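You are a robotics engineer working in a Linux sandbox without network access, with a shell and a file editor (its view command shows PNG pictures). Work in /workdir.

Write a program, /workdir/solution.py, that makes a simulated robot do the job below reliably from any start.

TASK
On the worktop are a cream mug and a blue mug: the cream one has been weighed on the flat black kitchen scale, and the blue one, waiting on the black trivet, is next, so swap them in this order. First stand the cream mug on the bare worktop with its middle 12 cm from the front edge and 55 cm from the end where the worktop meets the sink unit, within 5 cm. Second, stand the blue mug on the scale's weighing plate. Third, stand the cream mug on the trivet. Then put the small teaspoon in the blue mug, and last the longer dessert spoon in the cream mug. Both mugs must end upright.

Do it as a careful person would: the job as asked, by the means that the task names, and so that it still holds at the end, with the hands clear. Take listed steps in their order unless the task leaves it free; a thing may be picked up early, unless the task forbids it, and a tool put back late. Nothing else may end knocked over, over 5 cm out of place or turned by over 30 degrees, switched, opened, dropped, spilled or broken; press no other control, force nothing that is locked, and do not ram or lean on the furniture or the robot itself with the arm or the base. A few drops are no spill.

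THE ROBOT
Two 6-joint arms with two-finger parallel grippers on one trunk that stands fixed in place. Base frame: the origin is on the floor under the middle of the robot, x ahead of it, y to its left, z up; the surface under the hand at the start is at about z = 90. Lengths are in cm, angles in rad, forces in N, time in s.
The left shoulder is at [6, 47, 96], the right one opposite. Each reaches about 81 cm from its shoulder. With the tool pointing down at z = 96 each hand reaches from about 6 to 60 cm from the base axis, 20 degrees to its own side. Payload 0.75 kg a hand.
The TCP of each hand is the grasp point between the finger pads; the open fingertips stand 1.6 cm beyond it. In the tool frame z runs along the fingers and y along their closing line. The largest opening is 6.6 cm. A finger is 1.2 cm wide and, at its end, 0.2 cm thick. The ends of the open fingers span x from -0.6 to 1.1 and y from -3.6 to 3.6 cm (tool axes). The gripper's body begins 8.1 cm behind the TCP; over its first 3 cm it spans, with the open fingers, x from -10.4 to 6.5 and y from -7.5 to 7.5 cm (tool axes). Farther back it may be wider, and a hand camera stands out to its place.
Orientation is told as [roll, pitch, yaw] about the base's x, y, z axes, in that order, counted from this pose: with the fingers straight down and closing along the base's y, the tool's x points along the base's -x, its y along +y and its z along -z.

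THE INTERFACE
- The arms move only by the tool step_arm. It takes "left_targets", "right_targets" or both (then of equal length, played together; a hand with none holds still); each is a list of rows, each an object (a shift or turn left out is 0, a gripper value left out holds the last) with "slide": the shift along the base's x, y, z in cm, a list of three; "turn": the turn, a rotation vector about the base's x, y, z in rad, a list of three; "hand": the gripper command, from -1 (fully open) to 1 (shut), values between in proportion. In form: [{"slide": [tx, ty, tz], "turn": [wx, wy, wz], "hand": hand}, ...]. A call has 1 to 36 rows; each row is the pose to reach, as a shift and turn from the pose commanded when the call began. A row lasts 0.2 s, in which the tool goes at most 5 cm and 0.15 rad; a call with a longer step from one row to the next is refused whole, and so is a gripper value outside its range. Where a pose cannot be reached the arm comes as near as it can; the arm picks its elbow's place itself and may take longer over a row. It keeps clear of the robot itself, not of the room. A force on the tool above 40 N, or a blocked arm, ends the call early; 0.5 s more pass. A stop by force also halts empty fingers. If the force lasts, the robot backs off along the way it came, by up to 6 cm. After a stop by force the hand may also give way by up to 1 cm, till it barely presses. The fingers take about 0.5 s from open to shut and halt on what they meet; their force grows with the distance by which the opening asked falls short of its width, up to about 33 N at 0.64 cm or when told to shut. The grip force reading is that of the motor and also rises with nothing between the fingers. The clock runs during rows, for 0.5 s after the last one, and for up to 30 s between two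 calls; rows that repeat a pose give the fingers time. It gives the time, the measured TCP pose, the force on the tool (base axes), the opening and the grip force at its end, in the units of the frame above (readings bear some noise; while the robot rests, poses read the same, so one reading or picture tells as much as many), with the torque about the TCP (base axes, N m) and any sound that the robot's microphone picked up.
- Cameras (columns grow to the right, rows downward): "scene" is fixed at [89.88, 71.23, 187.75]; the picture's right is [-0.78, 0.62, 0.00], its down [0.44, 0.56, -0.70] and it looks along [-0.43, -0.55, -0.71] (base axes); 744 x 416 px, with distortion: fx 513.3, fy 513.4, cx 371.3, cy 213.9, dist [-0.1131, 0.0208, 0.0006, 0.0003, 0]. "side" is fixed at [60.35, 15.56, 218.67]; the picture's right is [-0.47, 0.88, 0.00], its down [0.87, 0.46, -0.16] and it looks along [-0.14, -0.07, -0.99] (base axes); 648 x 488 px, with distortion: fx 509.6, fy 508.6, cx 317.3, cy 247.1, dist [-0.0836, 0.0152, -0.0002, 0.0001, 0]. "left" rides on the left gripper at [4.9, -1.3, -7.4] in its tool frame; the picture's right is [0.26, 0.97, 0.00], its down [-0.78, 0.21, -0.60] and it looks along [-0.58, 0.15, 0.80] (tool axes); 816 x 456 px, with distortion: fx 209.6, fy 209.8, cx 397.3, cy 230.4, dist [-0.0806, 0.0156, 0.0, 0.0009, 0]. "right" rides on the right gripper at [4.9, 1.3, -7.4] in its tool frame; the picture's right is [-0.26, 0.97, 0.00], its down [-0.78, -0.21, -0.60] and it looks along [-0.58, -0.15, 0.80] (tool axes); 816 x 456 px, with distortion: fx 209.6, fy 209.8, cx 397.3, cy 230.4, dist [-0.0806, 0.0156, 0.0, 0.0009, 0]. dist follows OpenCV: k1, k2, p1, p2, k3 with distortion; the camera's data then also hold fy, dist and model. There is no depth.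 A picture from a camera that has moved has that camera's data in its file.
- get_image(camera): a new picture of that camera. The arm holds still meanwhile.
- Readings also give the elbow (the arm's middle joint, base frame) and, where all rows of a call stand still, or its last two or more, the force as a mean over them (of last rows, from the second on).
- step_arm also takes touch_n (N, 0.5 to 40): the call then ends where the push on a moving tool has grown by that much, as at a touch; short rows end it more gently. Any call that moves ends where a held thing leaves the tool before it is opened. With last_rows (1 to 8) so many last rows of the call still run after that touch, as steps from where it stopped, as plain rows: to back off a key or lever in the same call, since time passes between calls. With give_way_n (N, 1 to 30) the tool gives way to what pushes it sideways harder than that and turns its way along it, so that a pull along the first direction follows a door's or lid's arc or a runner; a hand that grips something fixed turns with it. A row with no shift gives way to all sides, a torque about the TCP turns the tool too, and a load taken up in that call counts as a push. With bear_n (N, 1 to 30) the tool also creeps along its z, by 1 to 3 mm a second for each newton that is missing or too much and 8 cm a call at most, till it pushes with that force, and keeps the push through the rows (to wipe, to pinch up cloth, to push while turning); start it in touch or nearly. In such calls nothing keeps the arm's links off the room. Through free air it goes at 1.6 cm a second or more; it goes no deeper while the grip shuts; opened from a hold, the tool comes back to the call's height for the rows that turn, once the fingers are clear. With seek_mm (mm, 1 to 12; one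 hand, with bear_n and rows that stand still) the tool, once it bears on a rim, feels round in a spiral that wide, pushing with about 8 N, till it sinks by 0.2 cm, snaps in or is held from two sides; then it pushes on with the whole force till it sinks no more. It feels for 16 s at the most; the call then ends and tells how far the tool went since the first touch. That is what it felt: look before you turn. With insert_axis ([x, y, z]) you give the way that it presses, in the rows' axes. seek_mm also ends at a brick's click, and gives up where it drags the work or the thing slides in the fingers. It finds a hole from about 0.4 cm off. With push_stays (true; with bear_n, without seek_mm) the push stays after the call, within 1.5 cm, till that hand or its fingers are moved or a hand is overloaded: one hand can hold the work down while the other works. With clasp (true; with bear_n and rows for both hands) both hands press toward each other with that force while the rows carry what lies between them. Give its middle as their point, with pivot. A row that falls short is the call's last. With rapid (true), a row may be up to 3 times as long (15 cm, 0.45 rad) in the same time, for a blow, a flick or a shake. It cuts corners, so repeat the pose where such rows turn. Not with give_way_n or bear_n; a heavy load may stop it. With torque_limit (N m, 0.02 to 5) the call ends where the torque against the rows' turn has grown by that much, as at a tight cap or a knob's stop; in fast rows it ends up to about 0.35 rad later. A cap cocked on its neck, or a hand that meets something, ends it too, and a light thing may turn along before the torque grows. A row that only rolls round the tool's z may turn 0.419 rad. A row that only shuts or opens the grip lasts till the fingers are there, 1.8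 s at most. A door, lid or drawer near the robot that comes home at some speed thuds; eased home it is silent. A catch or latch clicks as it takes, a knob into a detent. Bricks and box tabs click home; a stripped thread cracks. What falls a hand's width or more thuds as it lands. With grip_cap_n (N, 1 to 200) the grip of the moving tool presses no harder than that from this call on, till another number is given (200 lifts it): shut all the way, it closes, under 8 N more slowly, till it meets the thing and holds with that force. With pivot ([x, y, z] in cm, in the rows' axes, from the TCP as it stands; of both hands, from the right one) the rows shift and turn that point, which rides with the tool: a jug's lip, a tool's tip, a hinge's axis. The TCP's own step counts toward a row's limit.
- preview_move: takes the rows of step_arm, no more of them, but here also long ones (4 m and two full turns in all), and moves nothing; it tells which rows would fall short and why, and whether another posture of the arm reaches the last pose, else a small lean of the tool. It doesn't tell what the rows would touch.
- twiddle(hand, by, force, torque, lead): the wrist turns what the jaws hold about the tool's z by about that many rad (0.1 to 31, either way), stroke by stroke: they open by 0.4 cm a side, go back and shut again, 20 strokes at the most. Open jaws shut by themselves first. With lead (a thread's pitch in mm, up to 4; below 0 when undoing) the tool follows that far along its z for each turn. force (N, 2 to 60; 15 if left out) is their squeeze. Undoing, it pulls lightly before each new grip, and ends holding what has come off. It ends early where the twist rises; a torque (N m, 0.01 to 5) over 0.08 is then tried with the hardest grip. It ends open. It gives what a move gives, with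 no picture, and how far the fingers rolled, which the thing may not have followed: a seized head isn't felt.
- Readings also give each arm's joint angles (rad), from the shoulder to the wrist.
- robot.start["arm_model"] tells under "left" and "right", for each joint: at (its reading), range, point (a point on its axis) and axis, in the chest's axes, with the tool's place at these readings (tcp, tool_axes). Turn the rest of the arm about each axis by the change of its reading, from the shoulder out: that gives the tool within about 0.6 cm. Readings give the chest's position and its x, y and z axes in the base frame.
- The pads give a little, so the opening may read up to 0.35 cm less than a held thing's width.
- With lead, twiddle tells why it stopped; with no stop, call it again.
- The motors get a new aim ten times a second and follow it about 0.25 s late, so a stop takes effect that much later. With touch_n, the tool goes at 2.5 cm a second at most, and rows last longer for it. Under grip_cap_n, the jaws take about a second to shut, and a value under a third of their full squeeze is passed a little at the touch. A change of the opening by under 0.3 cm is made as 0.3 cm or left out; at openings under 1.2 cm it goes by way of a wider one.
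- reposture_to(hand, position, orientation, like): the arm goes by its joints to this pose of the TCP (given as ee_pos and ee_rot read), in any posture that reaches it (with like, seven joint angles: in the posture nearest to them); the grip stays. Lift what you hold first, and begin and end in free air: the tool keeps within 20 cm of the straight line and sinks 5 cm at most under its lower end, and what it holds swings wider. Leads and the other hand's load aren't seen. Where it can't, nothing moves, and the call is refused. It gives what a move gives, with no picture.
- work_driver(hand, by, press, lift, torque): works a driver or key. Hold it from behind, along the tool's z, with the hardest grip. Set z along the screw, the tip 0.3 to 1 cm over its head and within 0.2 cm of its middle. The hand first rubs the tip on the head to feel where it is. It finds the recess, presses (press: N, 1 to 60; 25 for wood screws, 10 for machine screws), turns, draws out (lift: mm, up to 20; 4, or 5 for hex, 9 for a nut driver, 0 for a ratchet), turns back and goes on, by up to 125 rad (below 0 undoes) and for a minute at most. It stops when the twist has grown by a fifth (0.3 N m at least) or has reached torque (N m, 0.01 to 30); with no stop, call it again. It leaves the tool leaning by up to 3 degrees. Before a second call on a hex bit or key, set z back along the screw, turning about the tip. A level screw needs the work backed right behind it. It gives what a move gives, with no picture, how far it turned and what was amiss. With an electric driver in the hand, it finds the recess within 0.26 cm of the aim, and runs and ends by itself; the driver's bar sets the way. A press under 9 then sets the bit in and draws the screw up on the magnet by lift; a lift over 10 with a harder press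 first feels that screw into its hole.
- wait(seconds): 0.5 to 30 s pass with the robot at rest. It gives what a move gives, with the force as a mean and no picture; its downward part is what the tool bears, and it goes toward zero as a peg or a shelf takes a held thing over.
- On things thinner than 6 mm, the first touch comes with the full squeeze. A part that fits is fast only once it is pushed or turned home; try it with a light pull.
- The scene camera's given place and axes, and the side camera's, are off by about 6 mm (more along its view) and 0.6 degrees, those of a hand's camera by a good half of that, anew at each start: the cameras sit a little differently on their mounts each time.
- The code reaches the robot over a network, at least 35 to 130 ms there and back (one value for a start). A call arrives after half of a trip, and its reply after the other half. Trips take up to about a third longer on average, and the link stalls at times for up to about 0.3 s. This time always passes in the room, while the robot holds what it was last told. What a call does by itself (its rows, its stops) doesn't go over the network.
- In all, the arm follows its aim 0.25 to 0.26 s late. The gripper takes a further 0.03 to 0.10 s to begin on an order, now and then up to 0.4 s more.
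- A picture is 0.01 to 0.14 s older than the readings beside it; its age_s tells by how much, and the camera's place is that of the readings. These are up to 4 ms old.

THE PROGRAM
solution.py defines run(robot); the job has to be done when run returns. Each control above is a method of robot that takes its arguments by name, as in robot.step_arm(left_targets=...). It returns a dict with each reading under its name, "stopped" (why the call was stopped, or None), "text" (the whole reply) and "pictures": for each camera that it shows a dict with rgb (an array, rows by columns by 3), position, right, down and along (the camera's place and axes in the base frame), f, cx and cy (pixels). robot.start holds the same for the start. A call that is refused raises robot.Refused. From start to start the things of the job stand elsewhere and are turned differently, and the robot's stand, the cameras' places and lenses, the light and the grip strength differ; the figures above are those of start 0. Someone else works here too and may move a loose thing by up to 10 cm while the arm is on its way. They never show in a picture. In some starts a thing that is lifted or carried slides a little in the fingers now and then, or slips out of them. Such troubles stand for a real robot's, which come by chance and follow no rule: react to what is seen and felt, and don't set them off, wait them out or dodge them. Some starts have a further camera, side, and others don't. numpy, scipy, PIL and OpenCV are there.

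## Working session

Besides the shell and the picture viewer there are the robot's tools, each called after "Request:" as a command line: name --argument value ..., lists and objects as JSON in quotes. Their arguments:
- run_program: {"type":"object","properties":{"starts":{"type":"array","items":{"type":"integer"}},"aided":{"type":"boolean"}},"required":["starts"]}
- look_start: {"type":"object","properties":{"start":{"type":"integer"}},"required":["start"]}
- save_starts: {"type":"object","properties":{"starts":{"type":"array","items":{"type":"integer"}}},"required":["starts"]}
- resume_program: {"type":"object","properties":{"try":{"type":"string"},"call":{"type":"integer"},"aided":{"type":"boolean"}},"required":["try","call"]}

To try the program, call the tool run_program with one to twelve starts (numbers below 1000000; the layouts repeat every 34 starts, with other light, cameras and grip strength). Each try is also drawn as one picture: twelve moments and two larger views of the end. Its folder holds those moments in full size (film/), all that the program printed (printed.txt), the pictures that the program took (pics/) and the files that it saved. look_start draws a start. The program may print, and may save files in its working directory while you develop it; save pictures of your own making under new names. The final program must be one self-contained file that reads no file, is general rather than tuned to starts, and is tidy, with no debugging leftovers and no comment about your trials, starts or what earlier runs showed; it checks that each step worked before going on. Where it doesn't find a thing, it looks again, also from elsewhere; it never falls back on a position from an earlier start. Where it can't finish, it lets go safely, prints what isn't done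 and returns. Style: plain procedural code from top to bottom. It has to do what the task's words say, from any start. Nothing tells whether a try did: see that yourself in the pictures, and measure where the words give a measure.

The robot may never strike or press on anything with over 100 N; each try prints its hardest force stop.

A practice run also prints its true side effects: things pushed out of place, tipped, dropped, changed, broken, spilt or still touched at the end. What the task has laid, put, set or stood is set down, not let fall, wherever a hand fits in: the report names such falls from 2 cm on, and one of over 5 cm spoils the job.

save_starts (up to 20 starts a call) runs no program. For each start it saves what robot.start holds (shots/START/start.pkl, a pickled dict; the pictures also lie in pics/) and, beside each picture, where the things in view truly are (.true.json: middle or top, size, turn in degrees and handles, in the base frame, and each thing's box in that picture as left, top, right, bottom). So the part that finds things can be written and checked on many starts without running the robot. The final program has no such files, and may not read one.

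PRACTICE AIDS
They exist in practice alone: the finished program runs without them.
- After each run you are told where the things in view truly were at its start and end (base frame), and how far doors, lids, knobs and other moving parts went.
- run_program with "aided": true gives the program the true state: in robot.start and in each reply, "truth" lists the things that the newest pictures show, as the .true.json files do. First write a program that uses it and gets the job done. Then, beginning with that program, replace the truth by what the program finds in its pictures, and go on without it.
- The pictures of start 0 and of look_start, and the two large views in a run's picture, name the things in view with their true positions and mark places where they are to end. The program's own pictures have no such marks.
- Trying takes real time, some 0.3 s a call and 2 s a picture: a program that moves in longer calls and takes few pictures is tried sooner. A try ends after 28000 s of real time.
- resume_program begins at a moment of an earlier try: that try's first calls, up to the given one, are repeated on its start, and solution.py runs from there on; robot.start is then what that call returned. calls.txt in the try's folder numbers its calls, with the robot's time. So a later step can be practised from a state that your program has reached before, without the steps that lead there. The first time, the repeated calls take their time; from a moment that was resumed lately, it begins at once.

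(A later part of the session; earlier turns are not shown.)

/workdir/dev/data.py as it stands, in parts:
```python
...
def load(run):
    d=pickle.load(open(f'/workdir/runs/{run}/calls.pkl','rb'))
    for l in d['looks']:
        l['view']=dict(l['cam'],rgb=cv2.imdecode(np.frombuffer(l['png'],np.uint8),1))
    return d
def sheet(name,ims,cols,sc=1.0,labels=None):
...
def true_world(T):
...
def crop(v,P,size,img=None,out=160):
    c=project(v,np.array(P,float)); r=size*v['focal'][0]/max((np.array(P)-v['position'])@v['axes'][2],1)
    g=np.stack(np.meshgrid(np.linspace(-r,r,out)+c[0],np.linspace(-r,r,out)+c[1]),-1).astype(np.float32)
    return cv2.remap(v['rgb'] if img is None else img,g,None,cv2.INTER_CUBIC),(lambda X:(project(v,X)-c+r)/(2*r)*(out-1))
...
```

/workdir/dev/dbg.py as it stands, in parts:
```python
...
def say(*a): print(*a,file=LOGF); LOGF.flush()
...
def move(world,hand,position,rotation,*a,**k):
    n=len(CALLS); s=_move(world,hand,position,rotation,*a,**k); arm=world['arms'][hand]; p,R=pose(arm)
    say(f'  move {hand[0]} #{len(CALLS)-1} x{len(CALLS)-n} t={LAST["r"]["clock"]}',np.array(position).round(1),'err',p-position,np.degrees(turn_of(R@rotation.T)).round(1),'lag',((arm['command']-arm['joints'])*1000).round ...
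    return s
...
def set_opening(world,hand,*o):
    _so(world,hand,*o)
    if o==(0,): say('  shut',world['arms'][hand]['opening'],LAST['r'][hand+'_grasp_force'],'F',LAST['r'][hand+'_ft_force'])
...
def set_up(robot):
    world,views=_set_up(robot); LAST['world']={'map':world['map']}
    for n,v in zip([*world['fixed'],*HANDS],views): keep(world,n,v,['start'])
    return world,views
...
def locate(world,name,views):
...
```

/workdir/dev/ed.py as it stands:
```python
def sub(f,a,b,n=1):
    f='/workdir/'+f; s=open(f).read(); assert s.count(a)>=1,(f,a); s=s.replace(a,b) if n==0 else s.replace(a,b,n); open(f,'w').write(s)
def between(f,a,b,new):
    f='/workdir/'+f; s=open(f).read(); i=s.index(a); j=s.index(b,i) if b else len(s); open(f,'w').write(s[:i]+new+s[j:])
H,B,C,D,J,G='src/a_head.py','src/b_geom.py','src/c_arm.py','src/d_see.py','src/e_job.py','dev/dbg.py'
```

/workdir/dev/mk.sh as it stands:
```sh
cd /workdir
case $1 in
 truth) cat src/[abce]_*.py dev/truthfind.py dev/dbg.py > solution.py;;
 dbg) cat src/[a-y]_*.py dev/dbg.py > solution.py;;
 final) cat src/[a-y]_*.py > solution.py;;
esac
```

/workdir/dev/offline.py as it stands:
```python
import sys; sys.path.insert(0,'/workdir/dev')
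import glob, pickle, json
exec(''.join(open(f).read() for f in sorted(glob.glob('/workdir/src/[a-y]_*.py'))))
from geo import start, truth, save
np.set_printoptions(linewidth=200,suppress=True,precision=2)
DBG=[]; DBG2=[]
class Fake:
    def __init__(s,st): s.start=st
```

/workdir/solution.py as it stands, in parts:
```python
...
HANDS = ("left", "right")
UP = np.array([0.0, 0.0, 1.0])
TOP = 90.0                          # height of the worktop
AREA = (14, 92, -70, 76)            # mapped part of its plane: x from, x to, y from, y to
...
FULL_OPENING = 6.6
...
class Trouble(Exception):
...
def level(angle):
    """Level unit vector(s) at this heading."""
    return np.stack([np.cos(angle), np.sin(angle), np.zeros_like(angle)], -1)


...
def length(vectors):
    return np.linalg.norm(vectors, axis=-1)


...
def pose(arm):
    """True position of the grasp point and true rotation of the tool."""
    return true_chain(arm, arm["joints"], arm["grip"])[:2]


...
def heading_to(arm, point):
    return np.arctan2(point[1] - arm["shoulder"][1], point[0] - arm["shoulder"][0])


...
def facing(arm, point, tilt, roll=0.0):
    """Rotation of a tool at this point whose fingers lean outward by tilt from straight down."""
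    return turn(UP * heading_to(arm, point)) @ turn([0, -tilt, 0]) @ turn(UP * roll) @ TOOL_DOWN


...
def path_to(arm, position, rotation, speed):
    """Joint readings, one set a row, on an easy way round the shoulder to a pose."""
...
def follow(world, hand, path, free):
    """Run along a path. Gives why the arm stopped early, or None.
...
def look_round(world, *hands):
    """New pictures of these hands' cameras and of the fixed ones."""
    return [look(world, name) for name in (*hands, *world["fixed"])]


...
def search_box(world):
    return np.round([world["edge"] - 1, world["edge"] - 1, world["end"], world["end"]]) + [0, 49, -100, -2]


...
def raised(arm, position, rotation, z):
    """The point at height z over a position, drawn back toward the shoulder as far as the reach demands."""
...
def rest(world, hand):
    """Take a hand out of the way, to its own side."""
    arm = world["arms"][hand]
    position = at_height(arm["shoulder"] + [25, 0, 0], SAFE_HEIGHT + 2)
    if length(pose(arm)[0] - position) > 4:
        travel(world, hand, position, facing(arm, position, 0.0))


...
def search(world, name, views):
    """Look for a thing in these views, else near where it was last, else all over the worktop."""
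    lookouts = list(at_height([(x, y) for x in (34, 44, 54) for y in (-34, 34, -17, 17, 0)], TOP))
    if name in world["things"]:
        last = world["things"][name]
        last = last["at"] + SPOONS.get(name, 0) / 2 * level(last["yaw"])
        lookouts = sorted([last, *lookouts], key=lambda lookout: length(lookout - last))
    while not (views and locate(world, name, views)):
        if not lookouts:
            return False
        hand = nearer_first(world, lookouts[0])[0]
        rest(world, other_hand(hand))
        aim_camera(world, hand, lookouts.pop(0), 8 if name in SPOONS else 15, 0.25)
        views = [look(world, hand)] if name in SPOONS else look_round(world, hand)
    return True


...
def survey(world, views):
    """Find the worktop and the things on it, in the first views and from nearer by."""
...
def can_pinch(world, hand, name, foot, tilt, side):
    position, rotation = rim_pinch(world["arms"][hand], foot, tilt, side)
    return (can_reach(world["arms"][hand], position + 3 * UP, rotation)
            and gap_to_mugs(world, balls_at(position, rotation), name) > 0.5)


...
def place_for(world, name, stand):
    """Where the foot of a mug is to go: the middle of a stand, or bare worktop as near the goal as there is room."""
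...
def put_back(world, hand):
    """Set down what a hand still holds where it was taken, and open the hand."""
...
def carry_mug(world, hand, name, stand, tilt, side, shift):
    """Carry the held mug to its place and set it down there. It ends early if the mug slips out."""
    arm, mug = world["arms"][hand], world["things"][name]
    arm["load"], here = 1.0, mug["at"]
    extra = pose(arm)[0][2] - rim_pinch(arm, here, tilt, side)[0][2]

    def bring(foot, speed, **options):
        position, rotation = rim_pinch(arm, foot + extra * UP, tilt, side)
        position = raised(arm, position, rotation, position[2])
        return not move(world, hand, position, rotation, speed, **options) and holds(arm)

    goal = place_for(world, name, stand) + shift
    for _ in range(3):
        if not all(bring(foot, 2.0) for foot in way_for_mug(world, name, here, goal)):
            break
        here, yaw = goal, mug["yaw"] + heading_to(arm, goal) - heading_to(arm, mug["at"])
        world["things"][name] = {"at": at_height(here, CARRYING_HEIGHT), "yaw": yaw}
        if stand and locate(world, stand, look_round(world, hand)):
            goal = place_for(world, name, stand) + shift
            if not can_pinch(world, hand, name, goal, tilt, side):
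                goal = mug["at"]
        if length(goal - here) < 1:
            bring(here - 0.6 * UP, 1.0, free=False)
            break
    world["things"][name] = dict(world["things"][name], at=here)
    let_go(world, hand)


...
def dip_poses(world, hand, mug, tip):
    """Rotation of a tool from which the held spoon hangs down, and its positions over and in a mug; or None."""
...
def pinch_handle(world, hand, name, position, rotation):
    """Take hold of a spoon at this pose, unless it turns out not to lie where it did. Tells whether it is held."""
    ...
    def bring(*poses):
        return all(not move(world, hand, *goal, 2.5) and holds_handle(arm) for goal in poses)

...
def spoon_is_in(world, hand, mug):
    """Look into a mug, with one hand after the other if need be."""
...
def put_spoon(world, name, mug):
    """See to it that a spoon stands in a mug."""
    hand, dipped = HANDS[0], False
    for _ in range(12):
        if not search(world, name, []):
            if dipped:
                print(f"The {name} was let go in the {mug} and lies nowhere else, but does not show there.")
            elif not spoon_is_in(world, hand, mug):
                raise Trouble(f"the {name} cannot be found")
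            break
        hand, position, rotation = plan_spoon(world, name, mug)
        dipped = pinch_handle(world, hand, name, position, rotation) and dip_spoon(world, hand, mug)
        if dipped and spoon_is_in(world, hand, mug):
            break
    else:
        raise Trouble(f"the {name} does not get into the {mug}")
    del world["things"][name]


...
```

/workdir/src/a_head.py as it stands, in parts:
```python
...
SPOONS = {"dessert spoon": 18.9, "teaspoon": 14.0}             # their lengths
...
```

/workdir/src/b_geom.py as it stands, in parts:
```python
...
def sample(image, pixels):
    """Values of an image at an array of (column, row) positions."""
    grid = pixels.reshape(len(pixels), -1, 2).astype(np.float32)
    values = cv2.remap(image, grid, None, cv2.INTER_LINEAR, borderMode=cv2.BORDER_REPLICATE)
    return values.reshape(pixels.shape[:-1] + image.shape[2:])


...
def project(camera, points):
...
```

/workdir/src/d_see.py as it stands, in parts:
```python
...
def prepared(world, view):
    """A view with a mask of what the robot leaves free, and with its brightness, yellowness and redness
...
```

```bash
cd /workdir/dev; cat > e2.py <<'E'
from ed import *
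sub(D,'''    return np.round([world["edge"] - 1, world["edge"] - 1, world["end"], world["end"]]) + [0, 49, -100, -2]''',
'''    return np.round([world["edge"] - 1, world["edge"] - 1, AREA[2], world["end"]]) + [0, 49, 0, -2]''')
sub(J,'''for y in (-34, 34, -17, 17, 0)], TOP))''','''for y in (-34, 34, -17, 17, 0, -51)], TOP))''')
sub(J,'''        dipped = pinch_handle(world, hand, name, position, rotation) and dip_spoon(world, hand, mug)
        if dipped and spoon_is_in(world, hand, mug):
            break
''','''        if pinch_handle(world, hand, name, position, rotation):
            dipped = dip_spoon(world, hand, mug)
            if dipped and spoon_is_in(world, hand, mug):
                break
''')
sub(J,'''        if stand and locate(world, stand, look_round(world, hand)):
            goal = place_for(world, name, stand) + shift
            if not can_pinch(world, hand, name, goal, tilt, side):
                goal = mug["at"]
        if length(goal - here) < 1:
            bring(here - 0.6 * UP, 1.0, free=False)
            break
''','''        if stand and locate(world, stand, look_round(world, hand)):
            goal = place_for(world, name, stand) + shift
        if length(goal - here) < 1 or length(here - mug["at"]) < 0.1:
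            bring(here - 0.6 * UP, 1.0, free=False)
            break
        if not can_pinch(world, hand, name, goal, tilt, side):
            goal = mug["at"]
''')
E
python3 e2.py; cat > drop.py <<'E'
# practice only: let each spoon go somewhere on its way to the mug
DROPPED=set(); RND=np.random.default_rng(int(time.time()*1000)%100000)
_dip=dip_spoon
def dip_spoon(world,hand,mug):
    if mug in DROPPED: return _dip(world,hand,mug)
    DROPPED.add(mug); arm=world['arms'][hand]; position,rotation=pose(arm)
    move(world,hand,position+3*UP,rotation); move(world,hand,raised(arm,position,rotation,TOP+15),rotation)
    hanging,over,inside=dip_poses(world,hand,mug,arm['spoon']); near=over-8*level(heading_to(arm,over))
    path=path_to(arm,near,facing(arm,near,1.2),2.5); f=RND.uniform(0.55,1.25); say('DROP',f)
    follow(world,hand,path[:int(f*len(path))],False)
    if f>1: move(world,hand,near+(f-1)*2.5*(over-near),facing(arm,near,1.3))
    set_opening(world,hand,FULL_OPENING); world['robot'].wait(seconds=1)
    return False
def _run(robot):
    world,views=set_up(robot); survey(world,views)
    for name,mug in(('teaspoon','cream mug'),('dessert spoon','blue mug')):
        try: put_spoon(world,name,mug)
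        except Trouble as t:
            print(t)
            for hand in HANDS: put_back(world,hand)
    for hand in HANDS: rest(world,hand)
E
sed -i 's#^ final)# drop) cat src/[a-y]_*.py dev/dbg.py dev/drop.py > solution.py;;\n final)#' mk.sh; sh mk.sh drop
```

```text
(no output)
```

Request:
run_program --starts '[122,123,124,125,126,127,128,129]' --aided true

```text
start 122: the program ran to its end; ended at 258 s after 127 calls; force stops 0; side effects: none; picture: runs/023_start122/film.png
truly, at the start (base frame, cm): mug middle [54.8, 8.4, 96.5], turned -90.0 degrees; clear worktop end top [60.0, 29.0, 90.0], turned -90.0 degrees; mug middle [55.0, -9.6, 96.5], turned -90.0 degrees; kitchen scale pan top [54.8, 10.2, 91.8], turned -90.0 degrees; trivet top [55.0, -7.8, 91.8], turned -90.0 degrees; teaspoon middle [35.7, 29.8, 90.7], turned 156.0 degrees; spoon middle [33.7, -25.2, 90.9], turned 59.0 degrees; top drawer unit drawer middle [50.7, -52.7, 77.8], slid to 0.0 (shut 0.0, open 47.5)
truly, at the end (base frame, cm): mug middle [54.8, 8.4, 96.5], turned -91.0 degrees; clear worktop end top [60.0, 29.0, 90.0], turned -90.0 degrees; mug middle [55.0, -9.6, 96.5], turned -90.0 degrees; kitchen scale pan top [54.8, 10.2, 91.8], turned -90.0 degrees; trivet top [55.0, -7.8, 91.8], turned -90.0 degrees; teaspoon middle [49.3, 19.1, 91.6], turned 164.0 degrees; spoon middle [57.1, -6.2, 100.0], turned -142.0 degrees; top drawer unit drawer middle [50.7, -52.7, 77.8], slid to 0.0 (shut 0.0, open 47.5); new carbon filter middle [68.0, -50.0, 90.3], its own corners [[50.1, -24.0, 90.4], [50.2, -76.2, 90.4], [85.9, -76.2, 90.4], [86.0, -23.9, 90.4]], 100% lying open; new grease filter middle [68.0, -50.0, 90.1], its own corners [[50.1, -24.0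, 90.1], [50.2, -76.2, 90.1], [85.9, -76.2, 90.1], [85.9, -23.9, 90.1]], 100% lying open
truly, parts that move: top drawer unit drawer slides from 0 (shut) to 475 (open) mm: 0 at the start, 0 to 0 on the way, 0 at the end; kitchen scale tare button slides from 0 (shut) to 2 (open) mm: -0 at the start, -0 to -0 on the way, -0 at the end; left pan cupboard door turns from 0 (shut) to 94 (open) degrees: 0 at the start, 0 to 0 on the way, 0 at the end
the teaspoon cannot be found

start 123: the program ran to its end; ended at 328 s after 156 calls; force stops 0; side effects: none; picture: runs/023_start123/film.png
truly, at the start (base frame, cm): mug middle [49.8, 1.4, 96.5], turned -90.0 degrees; clear worktop end top [55.0, 9.0, 90.0], turned -90.0 degrees; mug middle [50.0, -16.6, 96.5], turned -90.0 degrees; kitchen scale pan top [49.8, 3.2, 91.8], turned -90.0 degrees; trivet top [50.0, -14.8, 91.8], turned -90.0 degrees; teaspoon middle [36.0, 18.8, 90.7], turned 42.0 degrees; spoon middle [34.0, -36.3, 90.9], turned 15.0 degrees; kitchen scale tare button middle [39.4, -2.3, 91.9], slid to -0.0 (shut 0.0, open 0.2); trivet middle [50.0, -14.8, 90.9], turned -90.0 degrees; kitchen scale middle [48.0, 3.2, 90.9], turned -90.0 degrees
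truly, at the end (base frame, cm): mug middle [49.8, 1.4, 96.5], turned -90.0 degrees; clear worktop end top [55.0, 9.0, 90.0], turned -90.0 degrees; mug middle [50.0, -16.6, 96.5], turned -90.0 degrees; kitchen scale pan top [49.8, 3.2, 91.8], turned -90.0 degrees; trivet top [50.0, -14.8, 91.8], turned -90.0 degrees; teaspoon middle [45.5, 7.3, 98.1], turned 131.0 degrees; spoon middle [42.5, -14.6, 91.8], turned -113.0 degrees; trivet middle [50.0, -14.8, 90.9], turned -90.0 degrees
truly, parts that move: kitchen scale tare button slides from 0 (shut) to 2 (open) mm: -0 at the start, -0 to -0 on the way, -0 at the end; left pan cupboard door turns from 0 (shut) to 94 (open) degrees: 0 at the start, 0 to 0 on the way, 0 at the end; top drawer unit drawer slides from 0 (shut) to 475 (open) mm: 0 at the start, 0 to 0 on the way, 0 at the end
the teaspoon cannot be found
the dessert spoon cannot be found

start 124: the program ran to its end; ended at 286 s after 141 calls; force stops 0; side effects: none; picture: runs/023_start124/film.png
truly, at the start (base frame, cm): mug middle [54.8, -4.2, 96.5], turned -90.0 degrees; clear worktop end top [60.0, 14.0, 90.0], turned -90.0 degrees; mug middle [55.0, -22.2, 96.5], turned -90.0 degrees; kitchen scale pan top [54.8, -2.4, 91.8], turned -90.0 degrees; trivet top [55.0, -20.4, 91.8], turned -90.0 degrees; teaspoon middle [32.0, 20.3, 90.7], turned 56.0 degrees; spoon middle [32.3, -39.2, 90.9], turned 94.0 degrees; kitchen scale tare button middle [44.4, -7.9, 91.9], slid to -0.0 (shut 0.0, open 0.2); trivet middle [55.0, -20.4, 90.9], turned -90.0 degrees; kitchen scale middle [53.0, -2.4, 90.9], turned -90.0 degrees
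truly, at the end (base frame, cm): mug middle [54.8, -4.2, 96.5], turned -90.0 degrees; clear worktop end top [60.0, 14.0, 90.0], turned -90.0 degrees; mug middle [55.0, -22.2, 96.5], turned -90.0 degrees; kitchen scale pan top [54.8, -2.4, 91.8], turned -90.0 degrees; trivet top [55.0, -20.4, 91.8], turned -90.0 degrees; teaspoon middle [57.7, 3.1, 92.5], turned -175.0 degrees; spoon middle [50.1, -27.2, 91.7], turned 152.0 degrees; trivet middle [55.0, -20.4, 90.9], turned -90.0 degrees
truly, parts that move: kitchen scale tare button slides from 0 (shut) to 2 (open) mm: -0 at the start, -0 to -0 on the way, -0 at the end; left pan cupboard door turns from 0 (shut) to 94 (open) degrees: 0 at the start, 0 to 0 on the way, 0 at the end; top drawer unit drawer slides from 0 (shut) to 475 (open) mm: 0 at the start, 0 to 0 on the way, 0 at the end
the teaspoon cannot be found
the dessert spoon cannot be found

start 125: the program ran to its end; ended at 292 s after 145 calls; force stops 0; side effects: none; picture: runs/023_start125/film.png
truly, at the start (base frame, cm): mug middle [49.8, 7.7, 96.5], turned -90.0 degrees; clear worktop end top [55.0, 14.0, 90.0], turned -90.0 degrees; mug middle [50.0, -10.3, 96.5], turned -90.0 degrees; kitchen scale pan top [49.8, 9.5, 91.8], turned -90.0 degrees; trivet top [50.0, -8.5, 91.8], turned -90.0 degrees; teaspoon middle [28.3, 27.4, 90.7], turned 134.0 degrees; spoon middle [30.8, -29.7, 90.9], turned -53.0 degrees; kitchen scale tare button middle [39.4, 4.0, 91.9], slid to -0.0 (shut 0.0, open 0.2); trivet middle [50.0, -8.5, 90.9], turned -90.0 degrees; kitchen scale middle [48.0, 9.5, 90.9], turned -90.0 degrees
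truly, at the end (base frame, cm): mug middle [49.8, 7.7, 96.5], turned -90.0 degrees; clear worktop end top [55.0, 14.0, 90.0], turned -90.0 degrees; mug middle [50.0, -10.3, 96.5], turned -90.0 degrees; kitchen scale pan top [49.8, 9.5, 91.8], turned -90.0 degrees; trivet top [50.0, -8.5, 91.8], turned -90.0 degrees; teaspoon middle [44.3, 8.7, 92.5], turned 100.0 degrees; spoon middle [46.9, -14.5, 97.4], turned -154.0 degrees; new carbon filter middle [63.0, -65.0, 90.3], its own corners [[45.1, -39.0, 90.4], [45.2, -91.2, 90.4], [80.9, -91.2, 90.4], [81.0, -38.9, 90.4]], 100% lying open; new grease filter middle [63.0, -65.0, 90.1], its own corners [[45.1, -39.0, 90.1], [45.2, -91.2, 90.1], [80.9, -91.2, 90.1], [80.9, -38.9, 90.1]], 100% lying open
truly, parts that move: kitchen scale tare button slides from 0 (shut) to 2 (open) mm: -0 at the start, -0 to -0 on the way, -0 at the end; left pan cupboard door turns from 0 (shut) to 94 (open) degrees: 0 at the start, 0 to 0 on the way, 0 at the end; top drawer unit drawer slides from 0 (shut) to 475 (open) mm: 0 at the start, 0 to 0 on the way, 0 at the end
the teaspoon cannot be found
the dessert spoon cannot be found

start 126: the program ran to its end; ended at 300 s after 142 calls; force stops 0; side effects: none; picture: runs/023_start126/film.png
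truly, at the start (base frame, cm): mug middle [54.8, 6.4, 96.5], turned -90.0 degrees; clear worktop end top [60.0, 14.0, 90.0], turned -90.0 degrees; mug middle [55.0, -11.6, 96.5], turned -90.0 degrees; kitchen scale pan top [54.8, 8.2, 91.8], turned -90.0 degrees; trivet top [55.0, -9.8, 91.8], turned -90.0 degrees; teaspoon middle [34.7, 20.6, 90.7], turned -110.0 degrees; spoon middle [32.6, -28.0, 90.9], turned -80.0 degrees
truly, at the end (base frame, cm): mug middle [54.8, 6.4, 96.5], turned -90.0 degrees; clear worktop end top [60.0, 14.0, 90.0], turned -90.0 degrees; mug middle [55.0, -11.6, 96.5], turned -90.0 degrees; kitchen scale pan top [54.8, 8.2, 91.8], turned -90.0 degrees; trivet top [55.0, -9.8, 91.8], turned -90.0 degrees; teaspoon middle [50.4, 12.4, 98.0], turned 147.0 degrees; spoon middle [46.9, -12.4, 91.7], turned -88.0 degrees
truly, parts that move: kitchen scale tare button slides from 0 (shut) to 2 (open) mm: -0 at the start, -0 to -0 on the way, -0 at the end; left pan cupboard door turns from 0 (shut) to 94 (open) degrees: 0 at the start, 0 to 0 on the way, 0 at the end; top drawer unit drawer slides from 0 (shut) to 475 (open) mm: 0 at the start, 0 to 0 on the way, 0 at the end
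the teaspoon cannot be found
the dessert spoon cannot be found

start 127: the program ran to its end; ended at 340 s after 152 calls; force stops 0; side effects: none; picture: runs/023_start127/film.png
truly, at the start (base frame, cm): mug middle [49.8, 6.1, 96.5], turned -90.0 degrees; clear worktop end top [55.0, 14.0, 90.0], turned -90.0 degrees; mug middle [50.0, -11.9, 96.5], turned -90.0 degrees; kitchen scale pan top [49.8, 7.9, 91.8], turned -90.0 degrees; trivet top [50.0, -10.1, 91.8], turned -90.0 degrees; teaspoon middle [28.4, 5.9, 90.7], turned -18.0 degrees; spoon middle [35.5, -21.9, 90.9], turned 96.0 degrees
truly, at the end (base frame, cm): mug middle [49.8, 6.1, 96.5], turned -90.0 degrees; clear worktop end top [55.0, 14.0, 90.0], turned -90.0 degrees; mug middle [50.2, -12.0, 96.5], turned -87.0 degrees; kitchen scale pan top [49.8, 7.9, 91.8], turned -90.0 degrees; trivet top [50.0, -10.1, 91.8], turned -90.0 degrees; teaspoon middle [51.8, 13.0, 92.5], turned -175.0 degrees; spoon middle [44.8, -19.3, 90.9], turned 153.0 degrees; new carbon filter middle [63.0, -65.0, 90.3], its own corners [[45.1, -39.0, 90.4], [45.2, -91.2, 90.4], [80.9, -91.2, 90.4], [81.0, -38.9, 90.4]], 100% lying open; new grease filter middle [63.0, -65.0, 90.1], its own corners [[45.1, -39.0, 90.1], [45.2, -91.2, 90.1], [80.9, -91.2, 90.1], [80.9, -38.9, 90.1]], 100% lying open
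truly, parts that move: kitchen scale tare button slides from 0 (shut) to 2 (open) mm: -0 at the start, -0 to -0 on the way, -0 at the end; left pan cupboard door turns from 0 (shut) to 94 (open) degrees: 0 at the start, 0 to 0 on the way, 0 at the end; top drawer unit drawer slides from 0 (shut) to 475 (open) mm: 0 at the start, 0 to 0 on the way, 0 at the end
the teaspoon cannot be found
the dessert spoon cannot be found

start 128: the program ran to its end; ended at 294 s after 137 calls; force stops 0; side effects: none; picture: runs/023_start128/film.png
truly, at the start (base frame, cm): mug middle [49.8, 9.1, 96.5], turned -90.0 degrees; clear worktop end top [55.0, 24.0, 90.0], turned -90.0 degrees; mug middle [50.0, -8.9, 96.5], turned -90.0 degrees; kitchen scale pan top [49.8, 10.9, 91.8], turned -90.0 degrees; trivet top [50.0, -7.1, 91.8], turned -90.0 degrees; teaspoon middle [28.0, 22.6, 90.7], turned -139.0 degrees; spoon middle [32.4, -27.4, 90.9], turned 22.0 degrees; kitchen scale tare button middle [39.4, 5.4, 91.9], slid to -0.0 (shut 0.0, open 0.2); kitchen scale middle [48.0, 10.9, 90.9], turned -90.0 degrees; new carbon filter middle [63.0, -55.0, 90.3], its own corners [[45.1, -29.0, 90.4], [45.2, -81.2, 90.4], [80.9, -81.2, 90.4], [81.0, -28.9, 90.4]], 100% lying open; top drawer unit drawer middle [45.7, -57.7, 77.8], slid to 0.0 (shut 0.0, open 47.5); new grease filter middle [63.0, -55.0, 90.1], its own corners [[45.1, -29.0, 90.1], [45.2, -81.2, 90.1], [80.9, -81.2, 90.1], [80.9, -28.9, 90.1]], 100% lying open; trivet middle [50.0, -7.1, 90.9], turned -90.0 degrees
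truly, at the end (base frame, cm): mug middle [49.8, 9.1, 96.5], turned -90.0 degrees; clear worktop end top [55.0, 24.0, 90.0], turned -90.0 degrees; mug middle [50.0, -8.9, 96.5], turned -90.0 degrees; kitchen scale pan top [49.8, 10.9, 91.8], turned -90.0 degrees; trivet top [50.0, -7.1, 91.8], turned -90.0 degrees; teaspoon middle [45.2, 13.4, 98.5], turned 122.0 degrees; spoon middle [30.6, -36.6, 90.9], turned 27.0 degrees; new carbon filter middle [63.0, -55.0, 90.3], its own corners [[45.1, -29.0, 90.4], [45.2, -81.2, 90.4], [80.9, -81.2, 90.4], [81.0, -28.9, 90.4]], 100% lying open; new grease filter middle [63.0, -55.0, 90.1], its own corners [[45.1, -29.0, 90.1], [45.2, -81.2, 90.1], [80.9, -81.2, 90.1], [80.9, -28.9, 90.1]], 100% lying open; top drawer unit drawer middle [45.7, -57.7, 77.8], slid to 0.0 (shut 0.0, open 47.5)
truly, parts that move: kitchen scale tare button slides from 0 (shut) to 2 (open) mm: -0 at the start, -0 to -0 on the way, -0 at the end; top drawer unit drawer slides from 0 (shut) to 475 (open) mm: 0 at the start, 0 to 0 on the way, 0 at the end; left pan cupboard door turns from 0 (shut) to 94 (open) degrees: 0 at the start, 0 to 0 on the way, 0 at the end
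the dessert spoon cannot be found

start 129: the program ran to its end; ended at 242 s after 117 calls; force stops 0; side effects: none; picture: runs/023_start129/film.png
truly, at the start (base frame, cm): mug middle [49.8, 3.9, 96.5], turned -90.0 degrees; clear worktop end top [55.0, 24.0, 90.0], turned -90.0 degrees; mug middle [50.0, -14.1, 96.5], turned -90.0 degrees; kitchen scale pan top [49.8, 5.7, 91.8], turned -90.0 degrees; trivet top [50.0, -12.3, 91.8], turned -90.0 degrees; teaspoon middle [33.2, 20.0, 90.7], turned -19.0 degrees; spoon middle [32.1, -27.0, 90.9], turned 70.0 degrees; new carbon filter middle [63.0, -55.0, 90.3], its own corners [[45.1, -29.0, 90.4], [45.2, -81.2, 90.4], [80.9, -81.2, 90.4], [81.0, -28.9, 90.4]], 100% lying open; top drawer unit drawer middle [45.7, -57.7, 77.8], slid to 0.0 (shut 0.0, open 47.5); new grease filter middle [63.0, -55.0, 90.1], its own corners [[45.1, -29.0, 90.1], [45.2, -81.2, 90.1], [80.9, -81.2, 90.1], [80.9, -28.9, 90.1]], 100% lying open
truly, at the end (base frame, cm): mug middle [49.8, 3.9, 96.5], turned -90.0 degrees; clear worktop end top [55.0, 24.0, 90.0], turned -90.0 degrees; mug middle [50.2, -14.2, 96.5], turned -87.0 degrees; kitchen scale pan top [49.8, 5.7, 91.8], turned -90.0 degrees; trivet top [50.0, -12.3, 91.8], turned -90.0 degrees; teaspoon middle [44.6, 15.0, 91.6], turned 55.0 degrees; spoon middle [47.2, -21.6, 90.9], turned 160.0 degrees; new carbon filter middle [63.0, -55.0, 90.3], its own corners [[45.1, -29.0, 90.4], [45.2, -81.2, 90.4], [80.9, -81.2, 90.4], [81.0, -28.9, 90.4]], 100% lying open; new grease filter middle [63.0, -55.0, 90.1], its own corners [[45.1, -29.0, 90.1], [45.2, -81.2, 90.1], [80.9, -81.2, 90.1], [80.9, -28.9, 90.1]], 100% lying open; top drawer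 unit drawer middle [45.7, -57.7, 77.8], slid to 0.0 (shut 0.0, open 47.5)
truly, parts that move: top drawer unit drawer slides from 0 (shut) to 475 (open) mm: 0 at the start, 0 to 0 on the way, 0 at the end; kitchen scale tare button slides from 0 (shut) to 2 (open) mm: -0 at the start, -0 to -0 on the way, -0 at the end; left pan cupboard door turns from 0 (shut) to 94 (open) degrees: 0 at the start, 0 to 0 on the way, 0 at the end
the teaspoon cannot be found
the dessert spoon is out of reach
```

```bash
cd /workdir; sed -n '/== put_spoon dessert/,$p' runs/023_start128/log.txt | grep -v "  move\|  view" | cut -c1-130 | head -12;  sed -n '/== put_spoon dessert/,$p' runs/023_start129/log.txt | grep -v "  move\|  view" | cut -c1-130 | tail -5; cd dev; cat > t1.py <<'E'
from data import *
ims=[];lab=[]
for s in range(122,130):
    d=load(f'023_start{s}'); log=open(f'/workdir/runs/023_start{s}/log.txt').read()
    for n in ('teaspoon','dessert spoon'):
        T=true_world(d['looks'][-1]['truth']); 
        L=[l for l in d['looks'] if l['name'] in HANDS and 'search' in l['where'] and 'put_spoon' in l['where'] and n in true_world(l['truth']) and n in T and length(true_world(l['truth'])[n]['at']-T[n]['at'])<1]
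        if not L: continue
        c=T[n]['at']+SPOONS[n]/2*level(T[n]['yaw'])
        def q(l):
            v=prepared({'arms':l['arms']},l['view']); P=c+np.linspace(-.5,.5,9)[:,None]*SPOONS[n]*level(T[n]['yaw'])
            return sample(v['free'],project(v,P)).mean()-0.01*length(c-v['position'])
        l=max(L,key=q); ims.append(crop(l['view'],c,15,out=300)[0]); lab.append(f'{s}{n[0]} {l["call"]} tilt {T[n]["tilt"]}')
sheet('a.png',ims,5,1,lab)
E
python3 t1.py
```

```text
== put_spoon dessert spoon blue mug
 loc #69 dessert spoon ok r [ 1.4   1.   19.13] at [ 40.9 -23.7  90. ] -157 err [-0.2  0.2  0. ] 1 0.6s
 -> plan_spoon dessert spoon blue mug ('right', ([ 30.09, -28.33,  91.6 ]), ([ 0., -0., -1.])) cpu 45
 loc #74 dessert spoon ok r [ 1.6   1.   19.04] at [ 41.1 -23.7  90. ] -157 err [-0.1  0.2  0. ] 1 0.3s
      T 76 spoon (30.6, -36.6, 90.9) 27.0 0
  ease [-0.03 -0.03 -0.  ] F [-3.2, -3.9, 7.3]
  shut 0.0 26.1 F [1.3, 2.5, 8.3]
 -> pinch_handle right dessert spoon False cpu 46
 loc #85 dessert spoon MISS r [ 0.28  0.   12.82] best [ 52.59 -19.17  40.25 -15.68] 1.0s
 loc #87 dessert spoon MISS r [ 0.19  0.64 20.17] best [ 35.24 -37.43  51.13 -25.01] 1.1s
 loc #89 dessert spoon MISS r [ 0.72  1.   14.76] best [22.83  1.82 21.92 16.55] 0.7s
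 loc #91 dessert spoon MISS r [ 0.31  0.   17.48] best [ 35.61 -37.32  49.47 -26.67] 1.1s
 loc #106 dessert spoon MISS r [ 0.23  1.   12.98] best [ 37.92 -19.04  50.77 -17.12] 1.0s
 loc #108 dessert spoon MISS r [ 0.63  0.78 16.09] best [ 39.82 -22.4   55.73 -24.82] 1.1s
 loc #110 dessert spoon MISS r [ 0.13  1.   13.78] best [39.2  -4.89 51.88  0.52] 0.8s
 loc #112 dessert spoon MISS r [ 0.22  0.   12.01] best [ 38.08 -18.61  49.99 -17.14] 1.0s
 loc #114 dessert spoon ok r [ 0.74  1.   19.04] at [ 37.8 -18.7  90. ] -20 MOVED 4.0 err [-0.5 -0.3  0. ] 0 0.4s
```

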